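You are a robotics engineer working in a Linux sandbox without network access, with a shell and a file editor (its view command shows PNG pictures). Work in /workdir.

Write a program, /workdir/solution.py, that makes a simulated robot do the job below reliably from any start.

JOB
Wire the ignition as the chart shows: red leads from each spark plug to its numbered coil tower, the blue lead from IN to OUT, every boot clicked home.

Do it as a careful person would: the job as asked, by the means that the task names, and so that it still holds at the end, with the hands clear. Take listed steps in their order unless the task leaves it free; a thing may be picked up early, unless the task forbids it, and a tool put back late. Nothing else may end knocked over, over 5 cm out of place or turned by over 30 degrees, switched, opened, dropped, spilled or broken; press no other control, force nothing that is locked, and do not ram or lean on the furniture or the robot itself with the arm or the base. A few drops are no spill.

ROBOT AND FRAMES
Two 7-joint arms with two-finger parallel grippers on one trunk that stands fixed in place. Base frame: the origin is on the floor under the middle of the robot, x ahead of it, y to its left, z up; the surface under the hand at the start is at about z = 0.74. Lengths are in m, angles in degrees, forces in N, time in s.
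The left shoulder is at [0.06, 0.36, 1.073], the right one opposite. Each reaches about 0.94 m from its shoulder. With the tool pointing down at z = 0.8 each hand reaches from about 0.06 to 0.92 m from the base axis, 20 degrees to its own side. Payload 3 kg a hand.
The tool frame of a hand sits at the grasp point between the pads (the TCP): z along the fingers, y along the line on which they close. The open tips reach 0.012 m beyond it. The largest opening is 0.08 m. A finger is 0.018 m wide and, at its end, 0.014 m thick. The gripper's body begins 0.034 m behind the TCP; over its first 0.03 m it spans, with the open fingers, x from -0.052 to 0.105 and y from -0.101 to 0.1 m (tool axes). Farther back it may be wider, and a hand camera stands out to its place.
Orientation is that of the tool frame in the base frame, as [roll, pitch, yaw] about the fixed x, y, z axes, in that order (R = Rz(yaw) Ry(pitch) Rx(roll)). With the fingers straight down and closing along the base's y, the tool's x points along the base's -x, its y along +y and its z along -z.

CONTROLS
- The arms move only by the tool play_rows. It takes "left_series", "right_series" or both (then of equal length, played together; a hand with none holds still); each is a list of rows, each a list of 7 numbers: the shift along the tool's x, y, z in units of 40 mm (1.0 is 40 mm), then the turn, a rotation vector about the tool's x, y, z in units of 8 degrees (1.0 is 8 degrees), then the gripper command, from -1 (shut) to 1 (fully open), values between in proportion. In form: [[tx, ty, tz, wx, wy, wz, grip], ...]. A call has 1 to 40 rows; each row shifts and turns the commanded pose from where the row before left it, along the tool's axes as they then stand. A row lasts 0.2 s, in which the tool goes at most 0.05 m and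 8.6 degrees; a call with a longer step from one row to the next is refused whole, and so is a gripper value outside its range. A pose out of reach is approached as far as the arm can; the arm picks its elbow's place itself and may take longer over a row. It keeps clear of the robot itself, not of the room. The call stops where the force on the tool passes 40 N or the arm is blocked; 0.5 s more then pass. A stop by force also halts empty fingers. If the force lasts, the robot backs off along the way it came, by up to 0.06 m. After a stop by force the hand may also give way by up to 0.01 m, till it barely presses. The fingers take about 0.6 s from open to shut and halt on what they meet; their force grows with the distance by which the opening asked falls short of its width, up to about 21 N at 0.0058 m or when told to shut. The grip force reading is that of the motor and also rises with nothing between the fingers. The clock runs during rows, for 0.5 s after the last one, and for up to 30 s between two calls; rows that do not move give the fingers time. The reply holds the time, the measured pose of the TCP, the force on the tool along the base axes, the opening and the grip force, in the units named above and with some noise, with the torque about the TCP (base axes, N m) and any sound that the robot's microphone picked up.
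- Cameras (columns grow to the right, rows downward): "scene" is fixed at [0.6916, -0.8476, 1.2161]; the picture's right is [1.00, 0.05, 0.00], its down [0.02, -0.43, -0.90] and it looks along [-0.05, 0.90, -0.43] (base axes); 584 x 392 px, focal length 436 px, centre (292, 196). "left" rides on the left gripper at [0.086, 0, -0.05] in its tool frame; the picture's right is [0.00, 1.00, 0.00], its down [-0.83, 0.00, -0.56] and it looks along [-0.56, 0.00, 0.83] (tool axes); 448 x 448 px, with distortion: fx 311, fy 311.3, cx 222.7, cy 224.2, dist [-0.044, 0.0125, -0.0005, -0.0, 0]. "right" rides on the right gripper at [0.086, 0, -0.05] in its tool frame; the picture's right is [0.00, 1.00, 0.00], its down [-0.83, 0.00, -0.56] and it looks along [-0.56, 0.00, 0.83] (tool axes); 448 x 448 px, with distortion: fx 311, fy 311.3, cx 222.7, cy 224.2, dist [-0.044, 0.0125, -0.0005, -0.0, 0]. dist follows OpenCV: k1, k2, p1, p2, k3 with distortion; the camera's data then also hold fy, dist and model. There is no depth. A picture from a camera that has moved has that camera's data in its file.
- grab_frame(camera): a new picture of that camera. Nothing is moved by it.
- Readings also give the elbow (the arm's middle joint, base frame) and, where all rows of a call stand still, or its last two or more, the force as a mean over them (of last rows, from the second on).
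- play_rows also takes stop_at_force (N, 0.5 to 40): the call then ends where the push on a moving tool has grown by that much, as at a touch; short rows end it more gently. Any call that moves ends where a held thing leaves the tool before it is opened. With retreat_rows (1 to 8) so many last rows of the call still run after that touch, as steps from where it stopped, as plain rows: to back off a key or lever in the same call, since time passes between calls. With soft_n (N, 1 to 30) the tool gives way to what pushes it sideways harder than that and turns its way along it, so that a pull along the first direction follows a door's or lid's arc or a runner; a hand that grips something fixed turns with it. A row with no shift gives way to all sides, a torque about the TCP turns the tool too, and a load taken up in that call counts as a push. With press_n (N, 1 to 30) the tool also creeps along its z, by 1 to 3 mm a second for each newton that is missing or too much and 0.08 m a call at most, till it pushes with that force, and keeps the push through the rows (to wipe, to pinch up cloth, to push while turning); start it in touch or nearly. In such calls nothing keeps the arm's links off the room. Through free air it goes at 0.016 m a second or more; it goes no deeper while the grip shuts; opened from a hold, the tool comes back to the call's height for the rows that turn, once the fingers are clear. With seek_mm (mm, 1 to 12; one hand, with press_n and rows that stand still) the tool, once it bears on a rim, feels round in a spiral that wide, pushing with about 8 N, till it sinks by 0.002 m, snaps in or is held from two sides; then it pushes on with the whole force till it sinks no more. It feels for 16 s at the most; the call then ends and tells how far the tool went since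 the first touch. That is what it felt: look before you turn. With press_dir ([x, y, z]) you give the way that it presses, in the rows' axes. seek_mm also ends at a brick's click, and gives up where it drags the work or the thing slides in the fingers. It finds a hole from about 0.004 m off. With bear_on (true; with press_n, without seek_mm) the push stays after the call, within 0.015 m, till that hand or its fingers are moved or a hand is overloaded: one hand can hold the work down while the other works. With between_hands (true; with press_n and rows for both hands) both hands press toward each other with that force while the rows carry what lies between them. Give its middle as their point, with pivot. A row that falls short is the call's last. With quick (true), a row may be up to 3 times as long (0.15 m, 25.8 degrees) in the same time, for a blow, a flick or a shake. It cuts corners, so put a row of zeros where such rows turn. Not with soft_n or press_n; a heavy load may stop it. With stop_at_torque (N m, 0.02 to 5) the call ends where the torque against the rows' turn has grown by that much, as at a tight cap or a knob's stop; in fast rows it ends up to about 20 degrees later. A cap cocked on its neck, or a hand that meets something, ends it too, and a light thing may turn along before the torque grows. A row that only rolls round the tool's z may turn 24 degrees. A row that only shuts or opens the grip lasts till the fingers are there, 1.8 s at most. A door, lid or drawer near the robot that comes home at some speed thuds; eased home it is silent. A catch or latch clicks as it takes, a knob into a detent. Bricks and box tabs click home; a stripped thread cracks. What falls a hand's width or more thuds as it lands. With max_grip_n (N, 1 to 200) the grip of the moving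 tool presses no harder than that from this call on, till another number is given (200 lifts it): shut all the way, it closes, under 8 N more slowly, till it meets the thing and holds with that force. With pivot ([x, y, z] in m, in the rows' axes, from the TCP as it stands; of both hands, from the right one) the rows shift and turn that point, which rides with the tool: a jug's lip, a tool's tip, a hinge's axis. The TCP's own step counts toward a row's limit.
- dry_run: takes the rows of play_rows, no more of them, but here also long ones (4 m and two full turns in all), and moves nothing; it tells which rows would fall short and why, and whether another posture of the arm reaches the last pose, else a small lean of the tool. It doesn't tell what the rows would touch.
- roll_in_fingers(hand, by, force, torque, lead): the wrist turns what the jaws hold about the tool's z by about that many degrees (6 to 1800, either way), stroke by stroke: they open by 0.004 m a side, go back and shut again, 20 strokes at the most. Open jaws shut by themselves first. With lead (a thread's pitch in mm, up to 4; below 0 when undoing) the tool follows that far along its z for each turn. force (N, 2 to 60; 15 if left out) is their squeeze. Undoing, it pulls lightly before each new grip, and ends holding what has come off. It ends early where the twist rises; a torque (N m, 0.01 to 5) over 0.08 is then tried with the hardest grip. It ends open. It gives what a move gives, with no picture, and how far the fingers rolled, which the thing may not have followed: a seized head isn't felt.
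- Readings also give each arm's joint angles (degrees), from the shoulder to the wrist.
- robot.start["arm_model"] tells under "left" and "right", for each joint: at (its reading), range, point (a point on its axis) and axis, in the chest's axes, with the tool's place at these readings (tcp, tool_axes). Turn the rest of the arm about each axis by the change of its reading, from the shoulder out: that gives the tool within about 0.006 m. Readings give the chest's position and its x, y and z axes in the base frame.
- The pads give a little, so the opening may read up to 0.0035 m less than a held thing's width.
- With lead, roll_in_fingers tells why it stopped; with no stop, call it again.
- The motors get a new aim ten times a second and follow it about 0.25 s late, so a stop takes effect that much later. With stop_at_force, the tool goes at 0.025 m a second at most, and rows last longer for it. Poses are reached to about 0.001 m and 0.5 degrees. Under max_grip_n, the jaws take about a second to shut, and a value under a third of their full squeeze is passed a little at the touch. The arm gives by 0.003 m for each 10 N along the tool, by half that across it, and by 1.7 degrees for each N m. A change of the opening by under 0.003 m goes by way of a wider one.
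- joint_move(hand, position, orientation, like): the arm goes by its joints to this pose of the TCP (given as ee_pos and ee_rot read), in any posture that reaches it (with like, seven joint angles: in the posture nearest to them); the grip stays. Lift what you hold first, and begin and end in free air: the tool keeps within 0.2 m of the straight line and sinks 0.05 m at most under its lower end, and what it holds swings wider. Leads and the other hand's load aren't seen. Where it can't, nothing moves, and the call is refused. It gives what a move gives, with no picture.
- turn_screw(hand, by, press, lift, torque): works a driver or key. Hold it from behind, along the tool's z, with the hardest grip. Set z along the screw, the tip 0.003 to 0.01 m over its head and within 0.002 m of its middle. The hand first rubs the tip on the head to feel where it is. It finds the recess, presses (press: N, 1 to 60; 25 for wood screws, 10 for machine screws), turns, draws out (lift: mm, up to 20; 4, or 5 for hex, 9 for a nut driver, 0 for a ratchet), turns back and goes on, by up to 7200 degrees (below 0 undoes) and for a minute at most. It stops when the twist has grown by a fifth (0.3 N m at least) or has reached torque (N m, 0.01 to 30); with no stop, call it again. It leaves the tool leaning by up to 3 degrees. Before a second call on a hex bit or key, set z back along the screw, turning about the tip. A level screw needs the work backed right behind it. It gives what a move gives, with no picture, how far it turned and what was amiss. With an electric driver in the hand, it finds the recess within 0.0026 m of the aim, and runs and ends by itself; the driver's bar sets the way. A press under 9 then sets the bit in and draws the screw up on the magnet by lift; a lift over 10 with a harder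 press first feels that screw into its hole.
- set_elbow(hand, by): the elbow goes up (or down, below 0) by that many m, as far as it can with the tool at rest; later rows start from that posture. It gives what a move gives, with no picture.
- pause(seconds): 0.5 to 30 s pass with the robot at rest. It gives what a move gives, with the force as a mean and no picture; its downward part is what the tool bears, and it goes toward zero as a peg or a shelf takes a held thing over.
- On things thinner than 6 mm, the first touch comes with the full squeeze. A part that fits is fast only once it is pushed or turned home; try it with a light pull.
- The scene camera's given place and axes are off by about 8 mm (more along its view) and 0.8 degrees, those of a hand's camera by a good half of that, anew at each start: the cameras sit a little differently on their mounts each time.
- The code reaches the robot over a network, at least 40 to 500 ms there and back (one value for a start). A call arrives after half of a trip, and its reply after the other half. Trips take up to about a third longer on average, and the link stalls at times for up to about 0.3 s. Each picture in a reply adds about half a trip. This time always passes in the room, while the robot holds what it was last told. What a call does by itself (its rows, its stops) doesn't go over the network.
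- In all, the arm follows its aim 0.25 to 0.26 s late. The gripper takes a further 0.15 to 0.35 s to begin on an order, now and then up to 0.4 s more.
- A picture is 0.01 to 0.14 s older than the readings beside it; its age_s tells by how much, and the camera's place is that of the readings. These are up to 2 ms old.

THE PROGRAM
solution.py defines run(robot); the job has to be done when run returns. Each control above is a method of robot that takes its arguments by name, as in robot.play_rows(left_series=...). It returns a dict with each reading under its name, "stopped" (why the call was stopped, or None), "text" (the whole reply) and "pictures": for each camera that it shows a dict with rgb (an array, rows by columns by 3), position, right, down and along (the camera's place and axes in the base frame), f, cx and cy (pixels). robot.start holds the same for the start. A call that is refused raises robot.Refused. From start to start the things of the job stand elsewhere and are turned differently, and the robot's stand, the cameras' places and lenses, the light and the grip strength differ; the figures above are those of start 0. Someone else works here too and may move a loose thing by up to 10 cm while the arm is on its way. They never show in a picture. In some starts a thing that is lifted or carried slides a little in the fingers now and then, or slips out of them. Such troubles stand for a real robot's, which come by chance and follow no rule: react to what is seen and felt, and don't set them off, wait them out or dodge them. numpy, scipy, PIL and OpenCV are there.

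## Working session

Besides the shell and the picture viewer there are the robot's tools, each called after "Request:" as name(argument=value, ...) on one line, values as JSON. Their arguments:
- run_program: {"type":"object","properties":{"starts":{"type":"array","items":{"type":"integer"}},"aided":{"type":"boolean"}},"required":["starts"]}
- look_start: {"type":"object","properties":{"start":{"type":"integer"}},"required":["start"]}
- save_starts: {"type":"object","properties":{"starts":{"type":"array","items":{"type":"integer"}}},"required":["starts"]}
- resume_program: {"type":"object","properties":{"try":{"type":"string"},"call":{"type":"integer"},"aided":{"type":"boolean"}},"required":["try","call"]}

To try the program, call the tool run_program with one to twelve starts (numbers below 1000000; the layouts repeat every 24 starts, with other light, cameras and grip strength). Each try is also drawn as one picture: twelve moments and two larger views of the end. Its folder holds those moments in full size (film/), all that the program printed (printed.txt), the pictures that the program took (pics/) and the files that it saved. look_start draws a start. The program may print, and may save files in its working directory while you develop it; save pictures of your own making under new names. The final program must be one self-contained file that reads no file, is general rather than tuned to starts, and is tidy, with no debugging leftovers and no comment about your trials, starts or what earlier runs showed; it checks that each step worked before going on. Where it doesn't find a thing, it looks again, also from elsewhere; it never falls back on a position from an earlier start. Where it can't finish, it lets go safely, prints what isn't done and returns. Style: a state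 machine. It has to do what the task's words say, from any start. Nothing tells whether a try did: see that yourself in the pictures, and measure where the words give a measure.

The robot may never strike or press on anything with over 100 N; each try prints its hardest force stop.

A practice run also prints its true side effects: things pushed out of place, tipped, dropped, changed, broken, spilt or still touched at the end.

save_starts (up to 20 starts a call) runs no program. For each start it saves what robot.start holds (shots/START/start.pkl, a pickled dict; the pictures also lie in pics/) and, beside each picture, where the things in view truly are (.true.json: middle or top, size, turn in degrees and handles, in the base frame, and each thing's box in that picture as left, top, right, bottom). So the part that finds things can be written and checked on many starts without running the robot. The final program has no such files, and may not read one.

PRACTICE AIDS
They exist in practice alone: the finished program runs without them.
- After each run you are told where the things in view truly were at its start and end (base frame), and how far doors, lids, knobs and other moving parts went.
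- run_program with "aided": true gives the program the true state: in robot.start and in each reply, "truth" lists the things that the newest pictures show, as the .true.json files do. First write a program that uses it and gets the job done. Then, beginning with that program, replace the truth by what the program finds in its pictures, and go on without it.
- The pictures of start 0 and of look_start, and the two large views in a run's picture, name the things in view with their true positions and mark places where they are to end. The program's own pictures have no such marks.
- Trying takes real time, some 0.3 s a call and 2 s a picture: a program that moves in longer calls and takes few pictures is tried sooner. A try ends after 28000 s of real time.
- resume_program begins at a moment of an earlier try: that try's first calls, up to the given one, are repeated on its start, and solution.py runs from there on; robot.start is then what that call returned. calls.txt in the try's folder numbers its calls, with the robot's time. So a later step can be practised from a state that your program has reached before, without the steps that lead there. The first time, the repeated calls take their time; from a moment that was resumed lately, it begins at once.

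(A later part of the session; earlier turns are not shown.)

```bash
cd /workdir && cat src/a_head.py src/b_rig.py src/x_apex.py src/dev.py build.py
```

```text
"""Wire an ignition board: red leads from spark plugs to like-numbered towers, blue from IN to OUT."""

from dataclasses import dataclass, replace
from enum import Enum, auto
from itertools import combinations, permutations, product

import cv2
import numpy as np
from scipy import ndimage
from scipy.optimize import least_squares
from scipy.spatial import cKDTree
from scipy.spatial.transform import Rotation

HANDS = ("left", "right")
OTHER = {"left": "right", "right": "left"}
SIDE = {"left": 1.0, "right": -1.0}
UP = np.array([0.0, 0.0, 1.0])
SHOULDER = np.array([0.06, 0.36, 1.073])
TABLE_Z = 0.74


# ----------------------------------------------------------------------------- poses and cameras
# A pose is [x, y, z, yaw, tilt, roll]: yaw is the heading in which the hand's camera looks,
# tilt leans the wrist back from that heading, roll leans it to the right.

def ramp(values, low, high):
    return np.clip((values - low) / (high - low), 0.0, 1.0).astype(np.float32)


def unit(v):
    return v / (np.linalg.norm(v, axis=-1, keepdims=True) + 1e-12)


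def wrap(degrees):
    return (degrees + 180.0) % 360.0 - 180.0


def heading(yaw, pitch=0.0):
    yaw, pitch = np.broadcast_arrays(np.radians(yaw), np.radians(pitch))
    return np.stack([np.cos(yaw) * np.cos(pitch), np.sin(yaw) * np.cos(pitch), np.sin(pitch)], -1)


def yaw_of(v):
    return np.degrees(np.arctan2(v[..., 1], v[..., 0]))


def pose_at(point, yaw=0.0, tilt=0.0, roll=0.0):
    return np.stack(np.broadcast_arrays(*np.asarray(point, float).T, yaw, tilt, roll), -1)


def shifted(pose, by):
    return pose + pose_at(by)


def lifted(pose, height):
    return shifted(pose, UP * max(height - pose[2], 0.0))


def axes_of(pose):
    turn = Rotation.from_euler("ZXY", pose[..., [3, 5, 4]] * [1, 1, -1], degrees=True)
    return turn.as_matrix() * [-1.0, 1.0, -1.0]


NOMINAL_EYE = np.array([0.086, 0.0, -0.0505])


def pose_looking_at(target, distance, yaw, tilt):
    """The pose whose camera has the target in the middle of its picture."""
    axes = axes_of(pose_at(target, yaw, tilt))
    eye = target - distance * heading(yaw, tilt - 56.0)
    return pose_at(eye - axes @ NOMINAL_EYE, yaw, tilt)


class Camera:
    """A hand camera: its lens, and its mount on the tool with the correction found for it."""

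    def __init__(self, picture, tool_axes):
        self.lens = np.array([[picture["f"], 0, picture["cx"]],
                              [0, picture.get("fy", picture["f"]), picture["cy"]], [0, 0, 1.0]])
        self.size = picture["rgb"].shape[1::-1]
        self.maps = cv2.initUndistortRectifyMap(self.lens, np.array(picture.get("dist", np.zeros(5))),
                                                None, self.lens, self.size, cv2.CV_32FC1)
        given = np.array([picture["right"], picture["down"], picture["along"]]).T
        self.nominal_axes = Rotation.from_matrix(tool_axes.T @ given).as_matrix()
        self.correct(np.zeros(6))

    def correct(self, correction):
        self.correction = np.array(correction)
        self.eye = NOMINAL_EYE + correction[:3]
        self.axes = self.nominal_axes @ Rotation.from_rotvec(correction[3:]).as_matrix()

    def pixels(self, tool_points):
        local = (tool_points - self.eye) @ self.axes @ self.lens.T
        return local[..., :2] / local[..., 2:]

    def free_of_fingers(self, gap):
        """Mask of the pixels that the fingers don't hide."""
        mask = np.ones(self.size[::-1], np.uint8)
        for side in (-1, 1):
            for sections in (((0.013, 0.016), (-0.010, 0.019)), ((-0.007, 0.019), (-0.036, 0.034))):
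                corners = np.array([[x, side * (gap / 2 + y), z] for z, thick in sections
                                    for x in (-0.012, 0.012) for y in (-0.001, thick)])
                cv2.fillConvexPoly(mask, cv2.convexHull(self.pixels(corners).astype(np.int32)), 0)
        return cv2.erode(mask, np.ones((5, 5), np.uint8))


class View:
    """One undistorted picture with the tool's place when it was taken."""

    def __init__(self, camera, rgb, tcp, tool_axes, gap):
        self.camera, self.tcp, self.tool_axes, self.gap = camera, tcp, tool_axes, gap
        self.rgb = cv2.remap(np.asarray(rgb, np.float32), *camera.maps, cv2.INTER_LINEAR)

    @property
    def eye(self):
        return self.tcp + self.tool_axes @ self.camera.eye

    @property
    def matrix(self):
        return self.camera.lens @ (self.tool_axes @ self.camera.axes).T

    def pixels(self, points):
        local = (points - self.eye) @ self.matrix.T
        return local[..., :2] / np.maximum(local[..., 2:], 1e-4)

    def rays(self, pixels):
        ones = np.ones(pixels.shape[:-1] + (1,))
        return np.concatenate([pixels, ones], -1) @ np.linalg.inv(self.matrix).T

    def on_plane(self, image, origin, per_column, per_row, size):
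        """The image as it falls on a plane, sampled on a grid of (columns, rows)."""
        homography = self.matrix @ np.array([per_column, per_row, origin - self.eye]).T
        return cv2.warpPerspective(image, homography, size, flags=cv2.INTER_LINEAR | cv2.WARP_INVERSE_MAP)


# ----------------------------------------------------------------------------- the arms

class Rig:
    """Moves the hands through poses and keeps the newest readings."""

    def __init__(self, robot):
        self.robot = robot
        self.reading = robot.start
        self.sounds = []
        self.aim = {hand: np.zeros(6) for hand in HANDS}
        self.aim = {hand: self.pose(hand) for hand in HANDS}
        self.opening = dict.fromkeys(HANDS, 0.08)
        self.cameras = {hand: Camera(self.picture(hand), self.tool_axes(hand)) for hand in HANDS}

    def tcp(self, hand):
        return np.array(self.reading[hand + "_ee_pos"], float)

    def tool_axes(self, hand):
        return Rotation.from_euler("xyz", self.reading[hand + "_ee_rot"], degrees=True).as_matrix()

    def pose(self, hand):
        turn = Rotation.from_matrix(self.tool_axes(hand) * [-1.0, 1.0, -1.0])
        yaw, roll, pitch = turn.as_euler("ZXY", degrees=True)
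        near = self.aim[hand][3]
        return pose_at(self.tcp(hand), near + wrap(yaw - near), -pitch, roll)

    def gap(self, hand):
        return float(self.reading[hand + "_finger_gap"])

    def force(self, hand):
        return np.array(self.reading[hand + "_ft_force"], float)

    def note(self, reply):
        if "left_ee_pos" in reply:
            self.reading = reply
        if reply.get("heard"):
            self.sounds += str(reply["heard"]).replace(",", " ").split()
        return reply

    def picture(self, hand):
        return self.note(self.robot.grab_frame(camera=hand))["pictures"][hand]

    def look(self, hand):
        return View(self.cameras[hand], self.picture(hand)["rgb"], self.tcp(hand), self.tool_axes(hand),
                    self.gap(hand))

    def wait(self, seconds=0.5):
        return self.note(self.robot.pause(seconds=seconds))

    def rows(self, hand, poses):
        grip = self.opening[hand] / 0.04 - 1
        rows = []
        for a, b in zip([self.aim[hand], *poses], poses):
            axes = axes_of(a)
            turn = Rotation.from_matrix(axes.T @ axes_of(b)).as_rotvec(degrees=True)
            rows.append([*(axes.T @ (b[:3] - a[:3]) / 0.04).tolist(), *(turn / 8).tolist(), grip])
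        return rows

    def timetable(self, routes, step):
        """Each hand's route of poses, cut into the same number of short steps."""
        knots, marks = {}, {}
        for hand, route in routes.items():
            knots[hand] = np.array([self.aim[hand], *route])
            legs = np.diff(knots[hand], axis=0)
            turn = np.linalg.norm(legs[:, 3:], axis=1) + 0.4 * np.abs(legs[:, 3:5]).min(axis=1)
            spans = np.maximum(np.linalg.norm(legs[:, :3], axis=1) / step, turn / 8.0)
            marks[hand] = np.concatenate([[0.0], np.cumsum(spans + 1e-6)])
        count = int(np.ceil(max(m[-1] for m in marks.values())))
        speeds = np.array([0.4, *[1.0] * (count - 1), 0.6, 0.25] if count > 2 else [1.0] * count)
        progress = np.cumsum(speeds) / speeds.sum()
        return {hand: list(np.array([np.interp(progress * marks[hand][-1], marks[hand], column)
                                     for column in knots[hand].T]).T) for hand in routes}

    def move_both(self, routes, step=0.045, rest=0, **options):
        """Follow the routes and rest for so many rows; False if the robot stopped on the way."""
        plan = {hand: poses + poses[-1:] * rest for hand, poses in self.timetable(routes, step).items()}
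        for first in range(0, len(next(iter(plan.values()))), 40):
            part = {hand: poses[first:first + 40] for hand, poses in plan.items()}
            series = {hand + "_series": self.rows(hand, poses) for hand, poses in part.items()}
            stopped = self.note(self.robot.play_rows(**series, **options))["stopped"]
            arrived = not stopped
            for hand, poses in part.items():
                nearest = min(reversed(poses), key=lambda pose: self.miss(hand, pose))
                self.aim[hand] = nearest if stopped else poses[-1]
                if stopped or self.miss(hand, poses[-1]) > 0.025:
                    self.aim[hand] = self.pose(hand)
                    arrived = False
            if not arrived:
                return False
        return True

    def move(self, hand, *route, **options):
        return self.move_both({hand: route}, **options)

    def miss(self, hand, pose):
        turn = Rotation.from_matrix(axes_of(pose).T @ self.tool_axes(hand)).magnitude()
        return np.linalg.norm(self.tcp(hand) - pose[:3]) + 0.15 * turn

    def swing(self, hand, pose):
        """Go to a pose in free air by the joints, which also brings the arm back to its natural posture."""
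        bearing = float(yaw_of(pose[:3] - SHOULDER * [1, SIDE[hand], 1]))
        posture = [-SIDE[hand] * bearing, 20.0, 0.0, 110.0, 0.0, 45.0, SIDE[hand] * float(pose[3] - bearing)]
        angles = Rotation.from_matrix(axes_of(pose)).as_euler("xyz", degrees=True)
        try:
            self.note(self.robot.joint_move(hand=hand, position=pose[:3].tolist(), orientation=angles.tolist(),
                                            like=posture))
        except self.robot.Refused as refusal:
            SAY('  REFUSED', hand, np.round(pose, 2), str(refusal)[:150])
            return self.move(hand, pose)
        self.aim[hand] = pose
        arrived = self.miss(hand, pose) < 0.01
        if not arrived:
            self.aim[hand] = self.pose(hand)
        return arrived

    def settle_at(self, hand, pose):
        """Take out what is left between a pose and the reading."""
        for _ in range(3):
            if np.linalg.norm(self.tcp(hand) - pose[:3]) > 0.0007:
                self.aim[hand] = self.pose(hand)
                self.move(hand, pose, step=0.005, rest=1)

    def set_opening(self, hand, *widths):
        rows = []
        for width in widths:
            self.opening[hand] = width
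            rows += self.rows(hand, [self.aim[hand]])
        self.note(self.robot.play_rows(**{hand + "_series": rows}))

def run(robot):
    job = Job(robot); rig = job.rig
    job.find_board(); job.survey()
    def boots(h, d):
        rig.picture('scene'); T = sorted([t for t in REC.truth if 'boot' in t['name']], key=lambda t: np.linalg.norm(rig.tcp(h) + 0.1 * heading(d) - [0, 0, .1] - t['centre']) - 3 * t['centre'][2])[:2]
        return [np.round([(t['centre'] - rig.tcp(h)) @ heading(d) * 1e3, (t['centre'] - rig.tcp(h)) @ heading(d + 90) * 1e3, (t['centre'][2] - TABLE_Z) * 1e3, t['tilt'] - 90]) for t in T]
    plan = [('red', (0.62, -0.05), (0.56, -0.12), 75), ('red', (0.75, 0.3), (0.56, 0.45), 0), ('blue', (0.7, -0.3), (0.56, -0.45), 20), ('red', (0.6, -0.3), (0.72, 0.05), -90), ('red', (0.62, 0.2), (0.7, -0.5), 100), ('red', (0.65, 0.45), (0.58, 0.1), 80)]
    for colour, near, goal, d2 in plan:
        lead = min((l for l in job.leads if l.colour == colour), key=lambda l: np.linalg.norm(l.path.mean(0)[:2] - near))
        P = Planner(job.board, job.leads, []); n = len(lead.path) // 2
        d = yaw_of(lead.ends[0].middle + lead.ends[1].middle - 2 * lead.path[n]); opts = []
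        for k in range(-5, 6):
            for g in P.cable_grasps(lead, n + k):
                for loop in (-360, 0, 360):
                    turn = wrap(d2 - d) + loop; G = pose_at([*goal, 0.755], g.pose[3] + turn, g.pose[4])
                    opts.append(replace(g, goal=G, cost=g.cost + abs(k) * 0.5 + reach_cost(g.hand, G) + abs(turn) / 300))
        m = job.move = cheapest(opts); MARK('move', MOVE(m))
        if not m: continue
        if job.approach() is State.GRASP and job.grasp() is State.LAY_DOWN:
            h = m.hand
            for H in (0.1, 0.15, 0.2, 0.27):
                rig.move(h, lifted(m.pose, TABLE_Z + H), step=0.02, rest=2); print('  up', H, *boots(h, d))
            at = lambda f, H: shifted(m.goal, f * heading(d2) + UP * (H - 0.015))
            rig.move(h, at(0.12, 0.27), step=0.025, rest=2); print('  over', *boots(h, d2))
            rig.move(h, at(0.11, 0.16), at(0.06, 0.09), at(0, 0.04), step=0.02)
            rig.move(h, m.goal, step=0.005, stop_at_force=4)
        job.let_go(); job.survey()
        l = min(job.leads, key=lambda l: np.linalg.norm(l.path[len(l.path) // 2] - m.goal[:3]))
        print('  RESULT', *[np.round([(e.middle - m.goal[:3]) @ heading(d2) * 1e3, (e.middle - m.goal[:3]) @ heading(d2 + 90) * 1e3, wrap(e.yaw - d2)]) for e in l.ends], 'was', *[np.round([(e.middle - m.pose[:3]) @ heading(d) * 1e3, (e.middle - m.pose[:3]) @ heading(d + 90) * 1e3, wrap(e.yaw - d)]) for e in lead.ends])


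import pickle as _pk, time as _tm
class _Rec:
    def __init__(s, robot):
        s._r = robot; s.start = robot.start; s.Refused = robot.Refused; s.log = []; s.truth = None
        s._add('start', {}, robot.start)
    def _add(s, name, k, rep):
        d = {a: b for a, b in rep.items() if a not in ('pictures', 'text')}
        d['pictures'] = {c: dict(p, rgb=cv2.imencode('.jpg', np.ascontiguousarray(p['rgb'][..., ::-1]), [cv2.IMWRITE_JPEG_QUALITY, 96, cv2.IMWRITE_JPEG_SAMPLING_FACTOR, cv2.IMWRITE_JPEG_SAMPLING_FACTOR_444])[1].tobytes()) for c, p in rep.get('pictures', {}).items()}
        d['extra'] = [l for l in rep.get('text', '').split('\n') if not l.startswith(('left_', 'right_', 'chest', 't:', 'left joints', 'right joints', 'taken'))]
        if rep.get('truth') is not None: s.truth = rep['truth']
        s.log.append((name, k, d))
    def mark(s, tag, data=None):
        s.log.append(('mark', tag, data))
    def __getattr__(s, name):
        f = getattr(s._r, name)
        def g(**k):
            rep = f(**k); s._add(name, k, rep); return rep
        return g
_run = run
import builtins as _bi, traceback as _tb
_lines = []
def print(*a):
    _lines.append(' '.join(map(str, a)))
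def run(robot):
    global REC
    REC = r = _Rec(robot); t = _tm.time()
    try: _run(r)
    except Exception:
        print(_tb.format_exc()); _bi.print(_tb.format_exc()[-600:])
    finally:
        _pk.dump(r.log, open('log.pkl', 'wb')); open('say.txt', 'w').write('\n'.join(_lines) + '\n')
        _bi.print(_lines[-1][-150:], 'real', round(_tm.time() - t), 'cpu', round(_tm.process_time()))
def MARK(tag, data=None):
    REC.mark(tag, data)
def SAY(*a): print(*a)
def BOOT(b): return (b.colour, b.middle, b.axis, b.score, b.post)
def CALIBRATED(job):
    b = job.board
    return dict(board=(b.x, b.y, b.yaw, b.tower_of), **{h: c.correction for h, c in job.rig.cameras.items()})
def LEADS(leads):
    print('S%d t=%.0f #%d ' % (sum(e[1] == 'survey' for e in REC.log if e[0] == 'mark') - 1, [e for e in REC.log if e[0] != 'mark' and 't' in e[2]][-1][2]['t'], sum(e[0] != 'mark' for e in REC.log) - 1) + ' '.join('%s[%s]c%.0f' % (l.colour[0], ','.join('P%d' % e.post if e.post is not None else '%.2f' % e.score for e in l.ends), l.cost) for l in leads))
    return [([BOOT(e) for e in l.ends], l.path, l.cost, 0) for l in leads]
def MOVE(m):
    if m is None: print('NO MOVE'); return None
    f = lambda p: '(%.3f %.3f %.3f y%.0f t%.0f)' % tuple(p[:5])
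    kind = 'PLUG%d' % m.post if m.post is not None else 'lay' if m.boot else 'drag' if abs(m.goal[2] - TABLE_Z - 0.017) < 1e-6 else 'hoist'
    if m.boot and m.boot.post is not None: kind = 'RE' + kind
    print('> %s %s %s %s op%.0f c%.1f -> %s' % (m.hand, m.lead.colour, kind, f(m.pose), m.opening * 1e3, m.cost, f(m.goal)))
    return dict(hand=m.hand, pose=m.pose.copy(), goal=m.goal.copy(), kind=kind)
def HELD(job, seen):
    rig, hand = job.rig, job.move.hand
    R = rig.tool_axes(hand)
    s = '  inspect %.2f seen-held %s %.0f' % (seen.score, np.round((seen.middle - job.held.middle)[::2] * 1e3, 1), seen.pitch - job.held.pitch)
    T = [t for t in REC.truth or [] if 'boot' in t['name']]
    if T:
        t = min(T, key=lambda t: np.linalg.norm(rig.tcp(hand) - t['centre']))
        s += ' | true-seen %s %.0f' % (np.round(((t['centre'] - rig.tcp(hand)) @ R - seen.middle) * 1e3, 1), t['tilt'] - 90 - np.degrees(np.arcsin((R @ seen.axis)[2])))
    print(s)
MOST_MOVES = 26
"""build.py [final]: concatenates src into solution.py"""
import glob,sys,re
s=''.join(open(f).read() for f in sorted(glob.glob('/workdir/src/[a-w]_*.py')))
if 'final' in sys.argv:
    s=''.join(l for l in s.splitlines(True) if not re.match(r'\s*(MARK|SAY|HELD)\(',l))
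else:
    s+=''.join(open('/workdir/src/'+f).read() for f in sys.argv[1:])+open('/workdir/src/dev.py').read()
open('/workdir/solution.py','w').write(s); compile(s,'solution.py','exec'); print(len(s.splitlines()),'lines')
```

```bash
cd /workdir && cat src/c_board.py src/d_leads.py
```

```text
# ----------------------------------------------------------------------------- the board
# Board frame: x into the blocks from their front face, y to the left from the first plug, z as the base's.

POST_Y = np.array([0.0, -0.060, -0.120, -0.180, -0.250, -0.295, -0.340, -0.385, -0.430, -0.515])
PLUGS, TOWERS, IN, OUT = (0, 1, 2, 3), (4, 5, 6, 7), 8, 9
POST_Z = TABLE_Z + 0.055
BLOCK_TOP_Z = TABLE_Z + 0.1004
PLATE_Y = (-0.587, 0.062)
TABLE_FRONT, TABLE_Y = -0.300, (-0.85, 0.35)
HOME = 0.0365  # from the front face to the middle of a seated boot
NUMERAL_PIXEL = 0.0005
NUMERAL_MIDDLE = {"front": (0.0, TABLE_Z + 0.0823), "top": (0.0179, BLOCK_TOP_Z)}
NUMERAL_INK = np.array([[0.5, -0.7], [0.4, 0.0], [-0.4, 0.5], [-0.5, 0.2]]) / 1000  # left and up, of 1 to 4


@dataclass
class Board:
    x: float
    y: float
    yaw: float
    tower_of: tuple = TOWERS

    @property
    def axes(self):
        return np.array([heading(self.yaw), heading(self.yaw + 90), UP]).T

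    def to_base(self, local):
        return np.asarray(local) @ self.axes.T + [self.x, self.y, 0.0]

    def to_local(self, points):
        return (points - np.array([self.x, self.y, 0.0])) @ self.axes

    def before_post(self, post, distance):
        return self.to_base([-distance, POST_Y[post], POST_Z])

    def pairs(self):
        return [*zip(PLUGS, self.tower_of), (IN, OUT)]

    def mate(self, post):
        return next(a + b - post for a, b in self.pairs() if post in (a, b))

    def numeral(self, post, face):
        """Where the middle of the ink of a post's numeral is."""
        left, up = NUMERAL_INK[post if post in PLUGS else self.tower_of.index(post)]
        x, z = NUMERAL_MIDDLE[face]
        return self.to_base([x + up * (face == "top"), POST_Y[post] + left, z + up * (face == "front")])


@dataclass
class Numeral:
    point: np.ndarray
    shape: np.ndarray


def find_numerals(view, middle, left, up, extent, light):
    """Numerals, light on dark or dark on light, on a piece of a plane."""
    size = tuple(int(e / NUMERAL_PIXEL) for e in extent)
    corner = middle + (left * extent[0] + up * extent[1]) / 2
    grid = (corner, -left * NUMERAL_PIXEL, -up * NUMERAL_PIXEL, size)
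    grey = cv2.GaussianBlur(view.on_plane(view.rgb.mean(axis=2), *grid), (0, 0), 1.0)
    clear = view.on_plane(view.camera.free_of_fingers(view.gap).astype(np.float32), *grid) > 0.99
    kernel = cv2.getStructuringElement(cv2.MORPH_RECT, (51, 1))
    ground = cv2.morphologyEx(grey, cv2.MORPH_OPEN if light else cv2.MORPH_CLOSE, kernel)
    ink = np.abs(grey - ground)
    peak = cv2.dilate(ink, np.ones((13, 21), np.uint8))
    inked = (ink > 0.5 * peak) & (ink > 0.2 * np.maximum(grey, ground) + 4)
    count, labels, boxes, _ = cv2.connectedComponentsWithStats(inked.astype(np.uint8))
    found = []
    for label in range(1, count):
        x, y, width, height, area = boxes[label]
        around = np.s_[max(y - 3, 0):y + height + 3, max(x - 3, 0):x + width + 3]
        inside = x > 0 and y > 0 and x + width < size[0] and y + height < size[1]
        if not (inside and 26 <= width <= 44 and 40 <= height <= 54 and area > 350 and clear[around].all()):
            continue
        near = cv2.dilate((labels == label).astype(np.uint8), np.ones((5, 5), np.uint8))
        weight = (np.clip(ink / (peak + 1e-3) * 2.5 - 0.75, 0, 1) * near).astype(np.float32)
        row, column = ndimage.center_of_mass(weight)
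        shape = cv2.getRectSubPix(cv2.GaussianBlur(weight, (0, 0), 1.5), (48, 60), (column, row)).ravel()
        found.append(Numeral(corner + grid[1] * column + grid[2] * row, unit(shape - shape.mean())))
    return found


def find_row(view, posts):
    """The four numerals on top of a block, from left to right, or None."""
    found = find_numerals(view, np.array([0.84, 0.0, BLOCK_TOP_Z]), heading(90), heading(0), (0.9, 0.24),
                          light=posts == TOWERS)
    found.sort(key=lambda numeral: -numeral.point[1])
    along = POST_Y[list(posts)] - POST_Y[list(posts)].mean()

    def misfit(row):
        points = np.array([numeral.point for numeral in row])
        stretch = along @ points / (along @ along)
        uneven = np.abs(points - points.mean(axis=0) - np.outer(along, stretch)).max()
        return uneven + 0.01 * abs(np.linalg.norm(stretch) - 1)

    best = min(combinations(found, 4), key=misfit, default=None)
    return best if best and misfit(best) < 0.002 else None


def board_from_rows(plugs, towers):
    """A first estimate of the board, with each plug matched to the tower that bears its numeral."""
    points = np.array([numeral.point for numeral in (*plugs, *towers)])
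    order = max(permutations(range(4)), key=lambda p: sum(plugs[i].shape @ towers[k].shape for i, k in enumerate(p)))
    board = Board(0.0, 0.0, yaw_of(points[0] - points[3] + points[4] - points[7]) - 90,
                  tuple(TOWERS[k] for k in order))
    offsets = points - [board.numeral(post, "top") for post in PLUGS + TOWERS]
    board.x, board.y = offsets.mean(axis=0)[:2]
    alike = min(plugs[i].shape @ towers[k].shape for i, k in enumerate(order))
    return board if np.abs(offsets - offsets.mean(axis=0)).max() < 0.025 and alike > 0.7 else None


def sight_numerals(board, views):
    """(view, post, face, pixel) for each numeral that the views show."""
    sightings = []
    ahead, left, _ = board.axes.T
    for view, post, face in product(views, PLUGS + TOWERS, NUMERAL_MIDDLE):
        expected = board.numeral(post, face)
        normal, up = (UP, ahead) if face == "top" else (-ahead, UP)
        if unit(view.eye - expected) @ normal < 0.35:
            continue
        found = find_numerals(view, expected, left, up, (0.06, 0.07), light=post in TOWERS)
        if found:
            nearest = min(found, key=lambda numeral: np.linalg.norm(numeral.point - expected))
            sightings.append((view, post, face, view.pixels(nearest.point)))
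    return sightings


def calibrate(board, cameras, views):
    """Fit the board's place and both cameras' mounts to the numerals; True if they agree."""
    def residuals(values):
        board.x, board.y, board.yaw = values[0], values[1], np.degrees(values[2])
        for camera, correction in zip(cameras, values[3:].reshape(-1, 6)):
            camera.correct(correction)
        misses = [view.pixels(board.numeral(post, face)) - pixel for view, post, face, pixel in sightings]
        return np.concatenate([*misses, 0.3 * values[3:] / np.tile([0.005] * 3 + [0.006] * 3, 2)])

    values = np.concatenate([[board.x, board.y, np.radians(board.yaw)], *[c.correction for c in cameras]])
    for scale in (3.0, 0.5):
        sightings = sight_numerals(board, views)
        values = least_squares(residuals, values, loss="soft_l1", f_scale=scale, x_scale=0.003).x
    good = np.linalg.norm(residuals(values)[:2 * len(sightings)].reshape(-1, 2), axis=1) < 1.2
    return all(sum(ok for ok, s in zip(good, sightings) if s[0].camera is camera) >= 20 for camera in cameras)


# ----------------------------------------------------------------------------- seeing the leads

BOOT_HALF, BOOT_RADIUS = 0.024, 0.0087
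BOOT_PROFILE = ([-0.024, -0.012, 0.024], [0.0048, BOOT_RADIUS, BOOT_RADIUS])
CABLE_RADIUS = {"red": 0.0035, "blue": 0.0025}
CABLE_LENGTH = {"red": 0.40, "blue": 0.296}
LEAD_COUNT = {"red": 4, "blue": 1}
LENGTH_SCATTER = 0.007
TRACE_STEP = 0.006
VOXEL = 0.002


@dataclass(eq=False)
class Boot:
    colour: str  # of its lead
    middle: np.ndarray
    axis: np.ndarray  # toward the mouth
    score: float = 0.0  # how well it is seen
    post: int = None

    @property
    def tail(self):
        return self.middle - BOOT_HALF * self.axis

    @property
    def yaw(self):
        return yaw_of(self.axis)

    @property
    def pitch(self):
        return np.degrees(np.arcsin(self.axis[2]))

    def spine(self):
        return self.middle + np.outer(np.linspace(-0.016, 0.018, 7), self.axis)


@dataclass(eq=False)
class Lead:
    ends: tuple
    path: np.ndarray  # from the tail of the first end to that of the second
    cost: float  # how badly that course fits the pictures

    @property
    def colour(self):
        return self.ends[0].colour

    @property
    def loose(self):
        return [end for end in self.ends if end.post is None]

    def partner(self, boot):
        return self.ends[boot is self.ends[0]]

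    def path_from(self, boot):
        return self.path if boot is self.ends[0] else self.path[::-1]

    def turning(self, boot):
        """The degrees by which the lead bends to the left, from this boot to the other."""
        steps = np.vstack([-boot.axis, np.diff(self.path_from(boot)[::2], axis=0), self.partner(boot).axis])
        return wrap(np.diff(yaw_of(steps))).sum()


def sample(image, pixels):
    flat = pixels.reshape(-1, pixels.shape[-2], 2).astype(np.float32)
    return cv2.remap(image, flat, None, cv2.INTER_LINEAR).reshape(pixels.shape[:-1] + image.shape[2:])


class Colours:
    """What each pixel of a view shows: red, blue, black rubber or ground."""

    def __init__(self, view, board):
        self.view = view
        columns, rows = np.meshgrid(*map(np.arange, view.camera.size))
        rays = view.rays(np.stack([columns, rows], -1).astype(float))
        self.depth = np.clip((TABLE_Z - view.eye[2]) / np.minimum(rays[..., 2], -1e-3), 0.0, 2.0)
        x, y, _ = np.moveaxis(board.to_local(view.eye + rays * self.depth[..., None]), -1, 0)
        on_board = (x > -0.004) & (y > PLATE_Y[0] - 0.01 - 2 * x) & (y < PLATE_Y[1] + 0.01 + 2 * x)
        self.valid = view.camera.free_of_fingers(view.gap).astype(np.float32)
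        on_table = ((x > TABLE_FRONT + 0.003) & (x < 0.25) & (y > TABLE_Y[0] + 0.004) & (y < TABLE_Y[1] - 0.004)
                    & ~on_board & (self.valid > 0))
        ground = view.rgb[on_table] if on_table.sum() > 2000 else view.rgb.reshape(-1, 3)
        balanced = cv2.GaussianBlur(view.rgb, (0, 0), 0.6) / np.percentile(ground[::7], 65, axis=0).astype(np.float32)
        r, g, b = np.moveaxis(balanced + 1e-3, -1, 0)
        red = ramp((r - np.maximum(g, b)) / (r + 0.05), 0.2, 0.55)
        blue = ramp((b - r) / (b + 0.25), 0.2, 0.5)
        span = int(np.clip(0.03 * view.camera.lens[0, 0] / (view.eye[2] - TABLE_Z), 25, 120))
        lit = np.clip(cv2.morphologyEx(r, cv2.MORPH_CLOSE, np.ones((span, span), np.uint8)), 0.45, 1.1)
        dark = ramp(r / lit, 0.72, 0.42) * (1 - red) * (1 - blue)
        glint = cv2.getStructuringElement(cv2.MORPH_ELLIPSE, (span // 10 * 2 + 1,) * 2)
        dark = np.minimum(cv2.morphologyEx(dark, cv2.MORPH_CLOSE, glint), np.maximum(dark, ramp(b / r, 1.05, 1.2)))
        self.cable = {"red": red * self.valid, "blue": blue * self.valid}
        self.other = {"red": np.maximum(blue, dark * on_table), "blue": np.maximum(red, dark * on_table)}
        # Channels: it is a boot, it may be or hide one, it is in view.
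        self.rubber = {"red": np.dstack([dark * on_table, np.clip(dark + red + blue, 0, 1), np.ones_like(r)]),
                       "blue": np.dstack([blue, np.clip(dark * on_table + red + blue, 0, 1), np.ones_like(r)])}
        for layers in self.rubber.values():
            layers *= self.valid[..., None]

    def cable_cost(self, colour):
        """Channels: how far from the middle of a cable, from 0 to 1, and the pixel's weight."""
        fine = (cv2.resize(self.cable[colour], None, fx=2, fy=2) > 0.5).astype(np.uint8)
        inward = cv2.distanceTransform(fine, cv2.DIST_L2, 5) - cv2.distanceTransform(1 - fine, cv2.DIST_L2, 5)
        metres = cv2.resize(inward, self.view.camera.size) / 2 * self.depth / self.view.camera.lens[0, 0]
        cost = ramp(CABLE_RADIUS[colour] - metres, 0.0003, 0.006)
        cost = np.minimum(cost, 1 - 0.55 * self.other[colour])
        weight = self.valid * ramp(self.depth, 0.9, 0.3)
        return np.dstack([cost * weight, weight])


class Volume:
    """The weighted mean, over views, of a picture's value at each place over the table."""

    def __init__(self, board, views, images, unseen, height):
        self.board = board
        self.corner = np.array([TABLE_FRONT - 0.16, TABLE_Y[0] - 0.04, TABLE_Z - 0.024])
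        size = (int(-self.corner[0] / VOXEL) + 10, int((TABLE_Y[1] - TABLE_Y[0] + 0.08) / VOXEL))
        ahead, left, _ = board.axes.T * VOXEL
        layers = []
        for level in range(int((height + 0.024) / VOXEL)):
            origin = board.to_base(self.corner + UP * VOXEL * level)
            total = sum(view.on_plane(image, origin, ahead, left, size) for view, image in zip(views, images))
            layers.append((total[..., 0] + 0.15 * unseen) / (total[..., 1] + 0.15))
        self.values, self.unseen = np.array(layers), unseen

    def at(self, points):
        index = (self.board.to_local(points) - self.corner) / VOXEL
        return ndimage.map_coordinates(self.values, index.T[::-1], order=1, cval=self.unseen)

    def point(self, index):
        return self.board.to_base(self.corner + index[..., ::-1] * VOXEL)


def boot_scores(shots, colour, middles, axes):
    """How well boots at these places and along these axes explain the pictures; about 1 at best."""
    stations = np.linspace(-0.021, 0.021, 8)
    radii = np.interp(stations, *BOOT_PROFILE)[:, None]
    axes, middles = axes[:, None], middles[:, None]
    spine = middles + axes * stations[:, None]
    stub = middles - axes * np.array([0.028, 0.032, 0.036])[:, None]
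    total, weight = 0.0, 0.25
    for shot in shots:
        view = shot.view
        sight = unit(middles - view.eye)
        across = unit(np.cross(axes, sight))
        onward = np.cross(sight, across)
        rim = unit(onward - axes * (onward * axes).sum(-1, keepdims=True))
        arc = np.radians([-50.0, -17.0, 17.0, 50.0])[:, None]
        lip = middles + axes * BOOT_HALF + (rim * np.cos(arc) + across * np.sin(arc)) * (BOOT_RADIUS - 0.0005)
        outline = np.concatenate([spine + across * radii, spine - across * radii, lip], axis=1)
        outward = np.concatenate([across.repeat(8, 1), -across.repeat(8, 1), onward.repeat(4, 1)], axis=1)
        inner = sample(shot.rubber[colour], view.pixels(np.concatenate([outline - 0.0018 * outward, spine], 1)))
        outer = sample(shot.rubber[colour], view.pixels(outline + 0.0018 * outward))
        cable = sample(shot.cable[colour], view.pixels(stub)).mean(axis=1)
        body = (inner[..., 0] + inner[..., 1] - inner[..., 2]).mean(axis=1) - 0.7 * outer[..., 0].mean(axis=1)
        total = total + 0.8 * body + 0.3 * cable
        weight = weight + inner[..., 2].mean(axis=1)
    return total / weight + np.zeros(len(middles))


def search_boot(shots, boot, spread, rounds):
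    """A narrowing random search round a boot; spread is for x, y, z, yaw and pitch."""
    random = np.random.default_rng(0)
    best, scatter = np.array([*boot.middle, boot.yaw, boot.pitch]), np.diag(np.square(spread))
    for _ in range(rounds):
        trials = random.multivariate_normal(best, scatter, 80)
        trials[0] = best
        floor = TABLE_Z + BOOT_RADIUS + 0.016 * np.abs(np.sin(np.radians(trials[:, 4])))
        trials[:, 2] = np.maximum(trials[:, 2], floor)
        scores = boot_scores(shots, boot.colour, trials[:, :3], heading(trials[:, 3], trials[:, 4]))
        top = np.argsort(-scores)[:10]
        scatter = 0.2 * scatter + 0.8 * (trials[top] - best).T @ (trials[top] - best) / len(top)
        best = trials[top[:5]].mean(axis=0)
    return Boot(boot.colour, best[:3], heading(best[3], best[4]), float(scores[top[:5]].mean()))


def refine_boot(shots, boot):
    """The best fit near a boot: flat on the table, unless a raised one fits clearly better."""
    shots = [shot for shot in shots if sample(shot.valid, shot.view.pixels(boot.spine())).any()]
    lying = Boot(boot.colour, np.array([*boot.middle[:2], TABLE_Z + BOOT_RADIUS]), heading(boot.yaw))
    lying = search_boot(shots, lying, [0.004, 0.004, 0.0, 12.0, 0.0], 7)
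    if lying.score > 0.88:
        return lying
    raised = search_boot(shots, boot, [0.004, 0.004, 0.005, 12.0, 14.0], 12)
    return raised if raised.score > lying.score + 0.05 else lying


def find_boots(board, shots, colour, seated):
    """The loose boots of one colour of lead."""
    images = []
    for shot in shots:
        core = cv2.blur(shot.rubber[colour], (7, 7))
        images.append(np.dstack([core[..., 0] + core[..., 1] - core[..., 2], core[..., 2]]))
    volume = Volume(board, [shot.view for shot in shots], images, -1.0, 0.10)
    values = volume.values[::2, ::2, ::2]
    peaks = np.argwhere((values == ndimage.maximum_filter(values, 5)) & (values > 0.3))
    peaks = peaks[np.argsort(-values[tuple(peaks.T)])]
    yaws, pitches, slides = (grid.ravel() for grid in np.meshgrid(
        np.arange(0, 360, 15), [-55, -25, 0, 25], [-0.016, -0.008, 0.0, 0.008]))
    axes = heading(yaws, pitches)
    found, tried = [], []
    for point in volume.point(2 * peaks):
        point[2] = max(point[2], TABLE_Z + BOOT_RADIUS)
        taken = [boot.spine() for boot in found + seated if boot.score > 0.7] + tried
        if board.to_local(point)[0] > -0.006 or any(np.linalg.norm(t - point, axis=1).min() < 0.011 for t in taken):
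            continue
        tried.append(point[None])
        middles = point + axes * slides[:, None]
        first = np.argmax(boot_scores(shots, colour, middles, axes))
        found.append(refine_boot(shots, Boot(colour, middles[first], axes[first])))
        if len(tried) >= 40:
            break
    boots = []
    for boot in sorted(found, key=lambda b: -b.score):
        apart = all(np.sort(cKDTree(other.spine()).query(boot.spine())[0])[2] > 0.012 for other in boots + seated)
        if boot.score > 0.42 and apart:
            boots.append(boot)
    return boots


class Trails:
    """The likely courses of the cable that leaves a boot, grown step by step to its whole length."""

    def __init__(self, volume, boot):
        self.boot = boot
        self.steps = round(CABLE_LENGTH[boot.colour] / TRACE_STEP)
        turns = np.concatenate([size * np.exp(2j * np.pi * np.arange(count) / count)
                                for size, count in ((0.0, 1), (0.07, 4), (0.16, 8), (0.29, 8), (0.45, 12))])
        points, ways, costs = boot.tail[None], -boot.axis[None], np.zeros(1)
        self.layers = [(points, ways, costs, np.zeros(1, int))]
        for _ in range(self.steps + 3):
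            level = unit(np.cross(UP + 1e-3, ways))
            options = unit(ways[:, None] + level[:, None] * turns.real[:, None]
                           + np.cross(ways, level)[:, None] * turns.imag[:, None])
            reached = (points[:, None] + TRACE_STEP * options).reshape(-1, 3)
            hanging = reached[:, 2] < TABLE_Z - 0.018
            over_table = (volume.board.to_local(reached)[:, 0] > TABLE_FRONT) & (reached[:, 2] > TABLE_Z - 0.008)
            reached[over_table, 2] = np.maximum(reached[over_table, 2], TABLE_Z + CABLE_RADIUS[boot.colour])
            misfit = np.where(hanging, 0.3, volume.at(reached))
            totals = (costs[:, None] + 3.0 * np.abs(turns) ** 2).ravel() + misfit
            rank = totals + 10.0 * np.maximum(misfit - 0.5, 0.0)
            keep = np.flatnonzero((rank < rank.min() + 14.0) & (misfit < max(0.8, misfit.min() + 0.1)))
            keep = keep[np.argsort(rank[keep])]
            options = unit(reached[keep] - points[keep // len(turns)])
            chosen = first_in_cells(np.hstack([reached[keep] / 0.004, options / 0.25]), 1)
            chosen = chosen[first_in_cells(np.hstack([reached[keep][chosen] / 0.016, options[chosen] / 0.5]), 3)][:450]
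            keep = keep[chosen]
            points, ways, costs = reached[keep], options[chosen], totals[keep]
            self.layers.append((points, ways, costs, keep // len(turns)))

    def path(self, step, index):
        points = []
        for layer in self.layers[step::-1]:
            points.append(layer[0][index])
            index = layer[3][index]
        return np.array(points[::-1])

    def meeting(self, other, reach):
        """The best lead of the right length that joins these trails to another boot's."""
        best = (np.inf,)
        for step, extra in product(range(4, self.steps - 3, 5), range(-3, 4)):
            points, ways, costs, _ = self.layers[step]
            far_step = self.steps - step + extra
            far_points, far_ways, far_costs, _ = other.layers[far_step]
            gaps, nearest = cKDTree(np.hstack([far_points / 0.005, -far_ways / 0.45])).query(
                np.hstack([points / 0.005, ways / 0.45]), k=4, distance_upper_bound=reach)
            totals = costs[:, None] + np.append(far_costs, 0.0)[nearest] + gaps ** 2
            totals += (extra * TRACE_STEP / LENGTH_SCATTER) ** 2
            index = np.unravel_index(np.argmin(totals), totals.shape)
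            best = min(best, (totals[index], step, index[0], far_step, nearest[index]))
        if np.isinf(best[0]):
            return []
        path = np.vstack([self.path(*best[1:3]), other.path(*best[3:])[-2::-1]])
        return [Lead((self.boot, other.boot), path, float(best[0]))]

    def loose_ends(self):
        """Leads whose second boot isn't seen."""
        points, ways, costs, _ = self.layers[self.steps]
        return [Lead((self.boot, Boot(self.boot.colour, points[k] + BOOT_HALF * ways[k], ways[k])),
                     self.path(self.steps, k), float(costs[k]) + 9.0) for k in first_in_cells(points / 0.04, 1)[:4]]


def first_in_cells(coordinates, count):
    """Indices, in order, of the first so many rows that fall into each unit cell."""
    keys = np.floor(coordinates).astype(np.int64) @ (1021 ** np.arange(coordinates.shape[1]))
    order = np.argsort(keys, kind="stable")
    rank = np.arange(len(keys)) - np.searchsorted(keys[order], keys[order])
    return np.sort(order[rank < count])


def pair_up(candidates, count, seated):
    """The best set of leads that share no boot and take in all the seated ones."""
    trees = [cKDTree(lead.path) for lead in candidates]
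    clash = np.zeros((len(candidates),) * 2)
    for (i, a), (k, b) in combinations(enumerate(candidates), 2):
        shared = ramp(trees[i].query(b.path)[0], 0.0055, 0.0035).sum()
        clash[i, k] = np.inf if set(a.ends) & set(b.ends) else 0.5 * shared
    sets, answers = [(0.0, ())], []
    for missing in reversed(range(count)):
        sets = [(cost + candidates[k].cost + clash[list(chosen), k].sum(), chosen + (k,)) for cost, chosen in sets
                for k in range(chosen[-1] + 1 if chosen else 0, len(candidates))]
        sets = sorted(s for s in sets if np.isfinite(s[0]))[:3000]
        answers += [(cost + 33 * missing, chosen) for cost, chosen in sets]
    for _, chosen in sorted(answers):
        if set(seated) <= {end for k in chosen for end in candidates[k].ends}:
            return [candidates[k] for k in chosen]
    return []


def seated_boot(board, post):
    return Boot("red" if post < IN else "blue", board.before_post(post, HOME), heading(board.yaw), 1.0, post)


def is_filled(board, shots, post):
    """Whether a cable of the right colour leaves the place where a seated boot ends."""
    boot = seated_boot(board, post)
    stub = boot.tail - np.outer([0.005, 0.008, 0.011], boot.axis)
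    cable, seen = sum(sample(np.dstack([shot.cable[boot.colour], shot.valid]), shot.view.pixels(stub)).sum(axis=0)
                      for shot in shots)
    return cable > 0.65 * seen


def find_leads(board, shots, colour, filled):
    """The leads of one colour, given the posts that have a boot on them."""
    seated = [boot for boot in (seated_boot(board, post) for post in sorted(filled)) if boot.colour == colour]
    boots = seated + find_boots(board, shots, colour, seated)[:2 * LEAD_COUNT[colour] + 2 - len(seated)]
    volume = Volume(board, [shot.view for shot in shots], [shot.cable_cost(colour) for shot in shots], 0.6, 0.17)
    trails = [Trails(volume, boot) for boot in boots]
    candidates = [lead for trail in trails for lead in trail.loose_ends()]
    for a, b in combinations(trails, 2):
        if b.boot.post is None:
            candidates += a.meeting(b, 3.0)
        elif b.boot.post == board.mate(a.boot.post):
            candidates += [replace(lead, cost=min(lead.cost, 22.0)) for lead in a.meeting(b, np.inf)]
    return pair_up(sorted(candidates, key=lambda lead: lead.cost), LEAD_COUNT[colour], seated)


def boot_in_fingers(shot, tcp, axes, expected):
    """A held boot, in the tool's frame, from a picture taken along the line on which the fingers close."""
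    pixel, corner = 0.0005, np.array([-0.052, 0.0, -0.046])
    grid = (tcp + axes @ corner, axes[:, 0] * pixel, axes[:, 2] * pixel, (209, 209))
    layers = shot.view.on_plane(shot.rubber[expected.colour], *grid)
    x, z = np.meshgrid(corner[0] + pixel * np.arange(209), corner[2] + pixel * np.arange(209))
    open_view = (((np.abs(x) > 0.0115) | (z > 0.018)) & (z > -0.022)).astype(np.float32)
    evidence = (layers[..., 0] + layers[..., 1] - layers[..., 2]) * open_view
    u, v = np.meshgrid(*[pixel * np.arange(-64, 65)] * 2)
    middles = np.dstack([x, 0 * x, z])[64:-64, 64:-64]
    strayed = np.linalg.norm(middles - expected.middle, axis=-1)
    fits = []
    for turn in range(-60, 61):
        axis = Rotation.from_euler("y", turn, degrees=True).apply(expected.axis)
        along, across = u * axis[0] + v * axis[2], u * axis[2] - v * axis[0]
        inward = np.minimum(BOOT_HALF - np.abs(along), np.interp(along, *BOOT_PROFILE) - np.abs(across))
        shape = ramp(inward, -pixel, pixel)
        stencil = shape - 0.5 * (1 - shape) * ramp(inward, -0.004, -0.003)
        match, most = (cv2.matchTemplate(*pair, cv2.TM_CCORR) for pair in ((evidence, stencil), (open_view, abs(stencil))))
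        scores = match / most - 5.0 * strayed - 0.001 * abs(turn)
        best = np.unravel_index(np.argmax(scores), scores.shape)
        fits.append(Boot(expected.colour, middles[best], axis, float(scores[best])))
    return max(fits, key=lambda boot: boot.score)


def cable_shift(shot, lead, pose):
    """How far to the side of its traced course the cable lies at a grasp, and whether it is seen there at all."""
    piece = lead.path[np.linalg.norm(lead.path - pose[:3], axis=1) < 0.016]
    shifts = np.outer(np.linspace(-0.009, 0.009, 37), heading(pose[3] + 90))
    cover = sample(shot.cable[lead.colour], shot.view.pixels(piece + shifts[:, None])).mean(axis=1)
    return cover ** 2 @ shifts / (cover @ cover + 1e-6), cover.max() > 0.7
```

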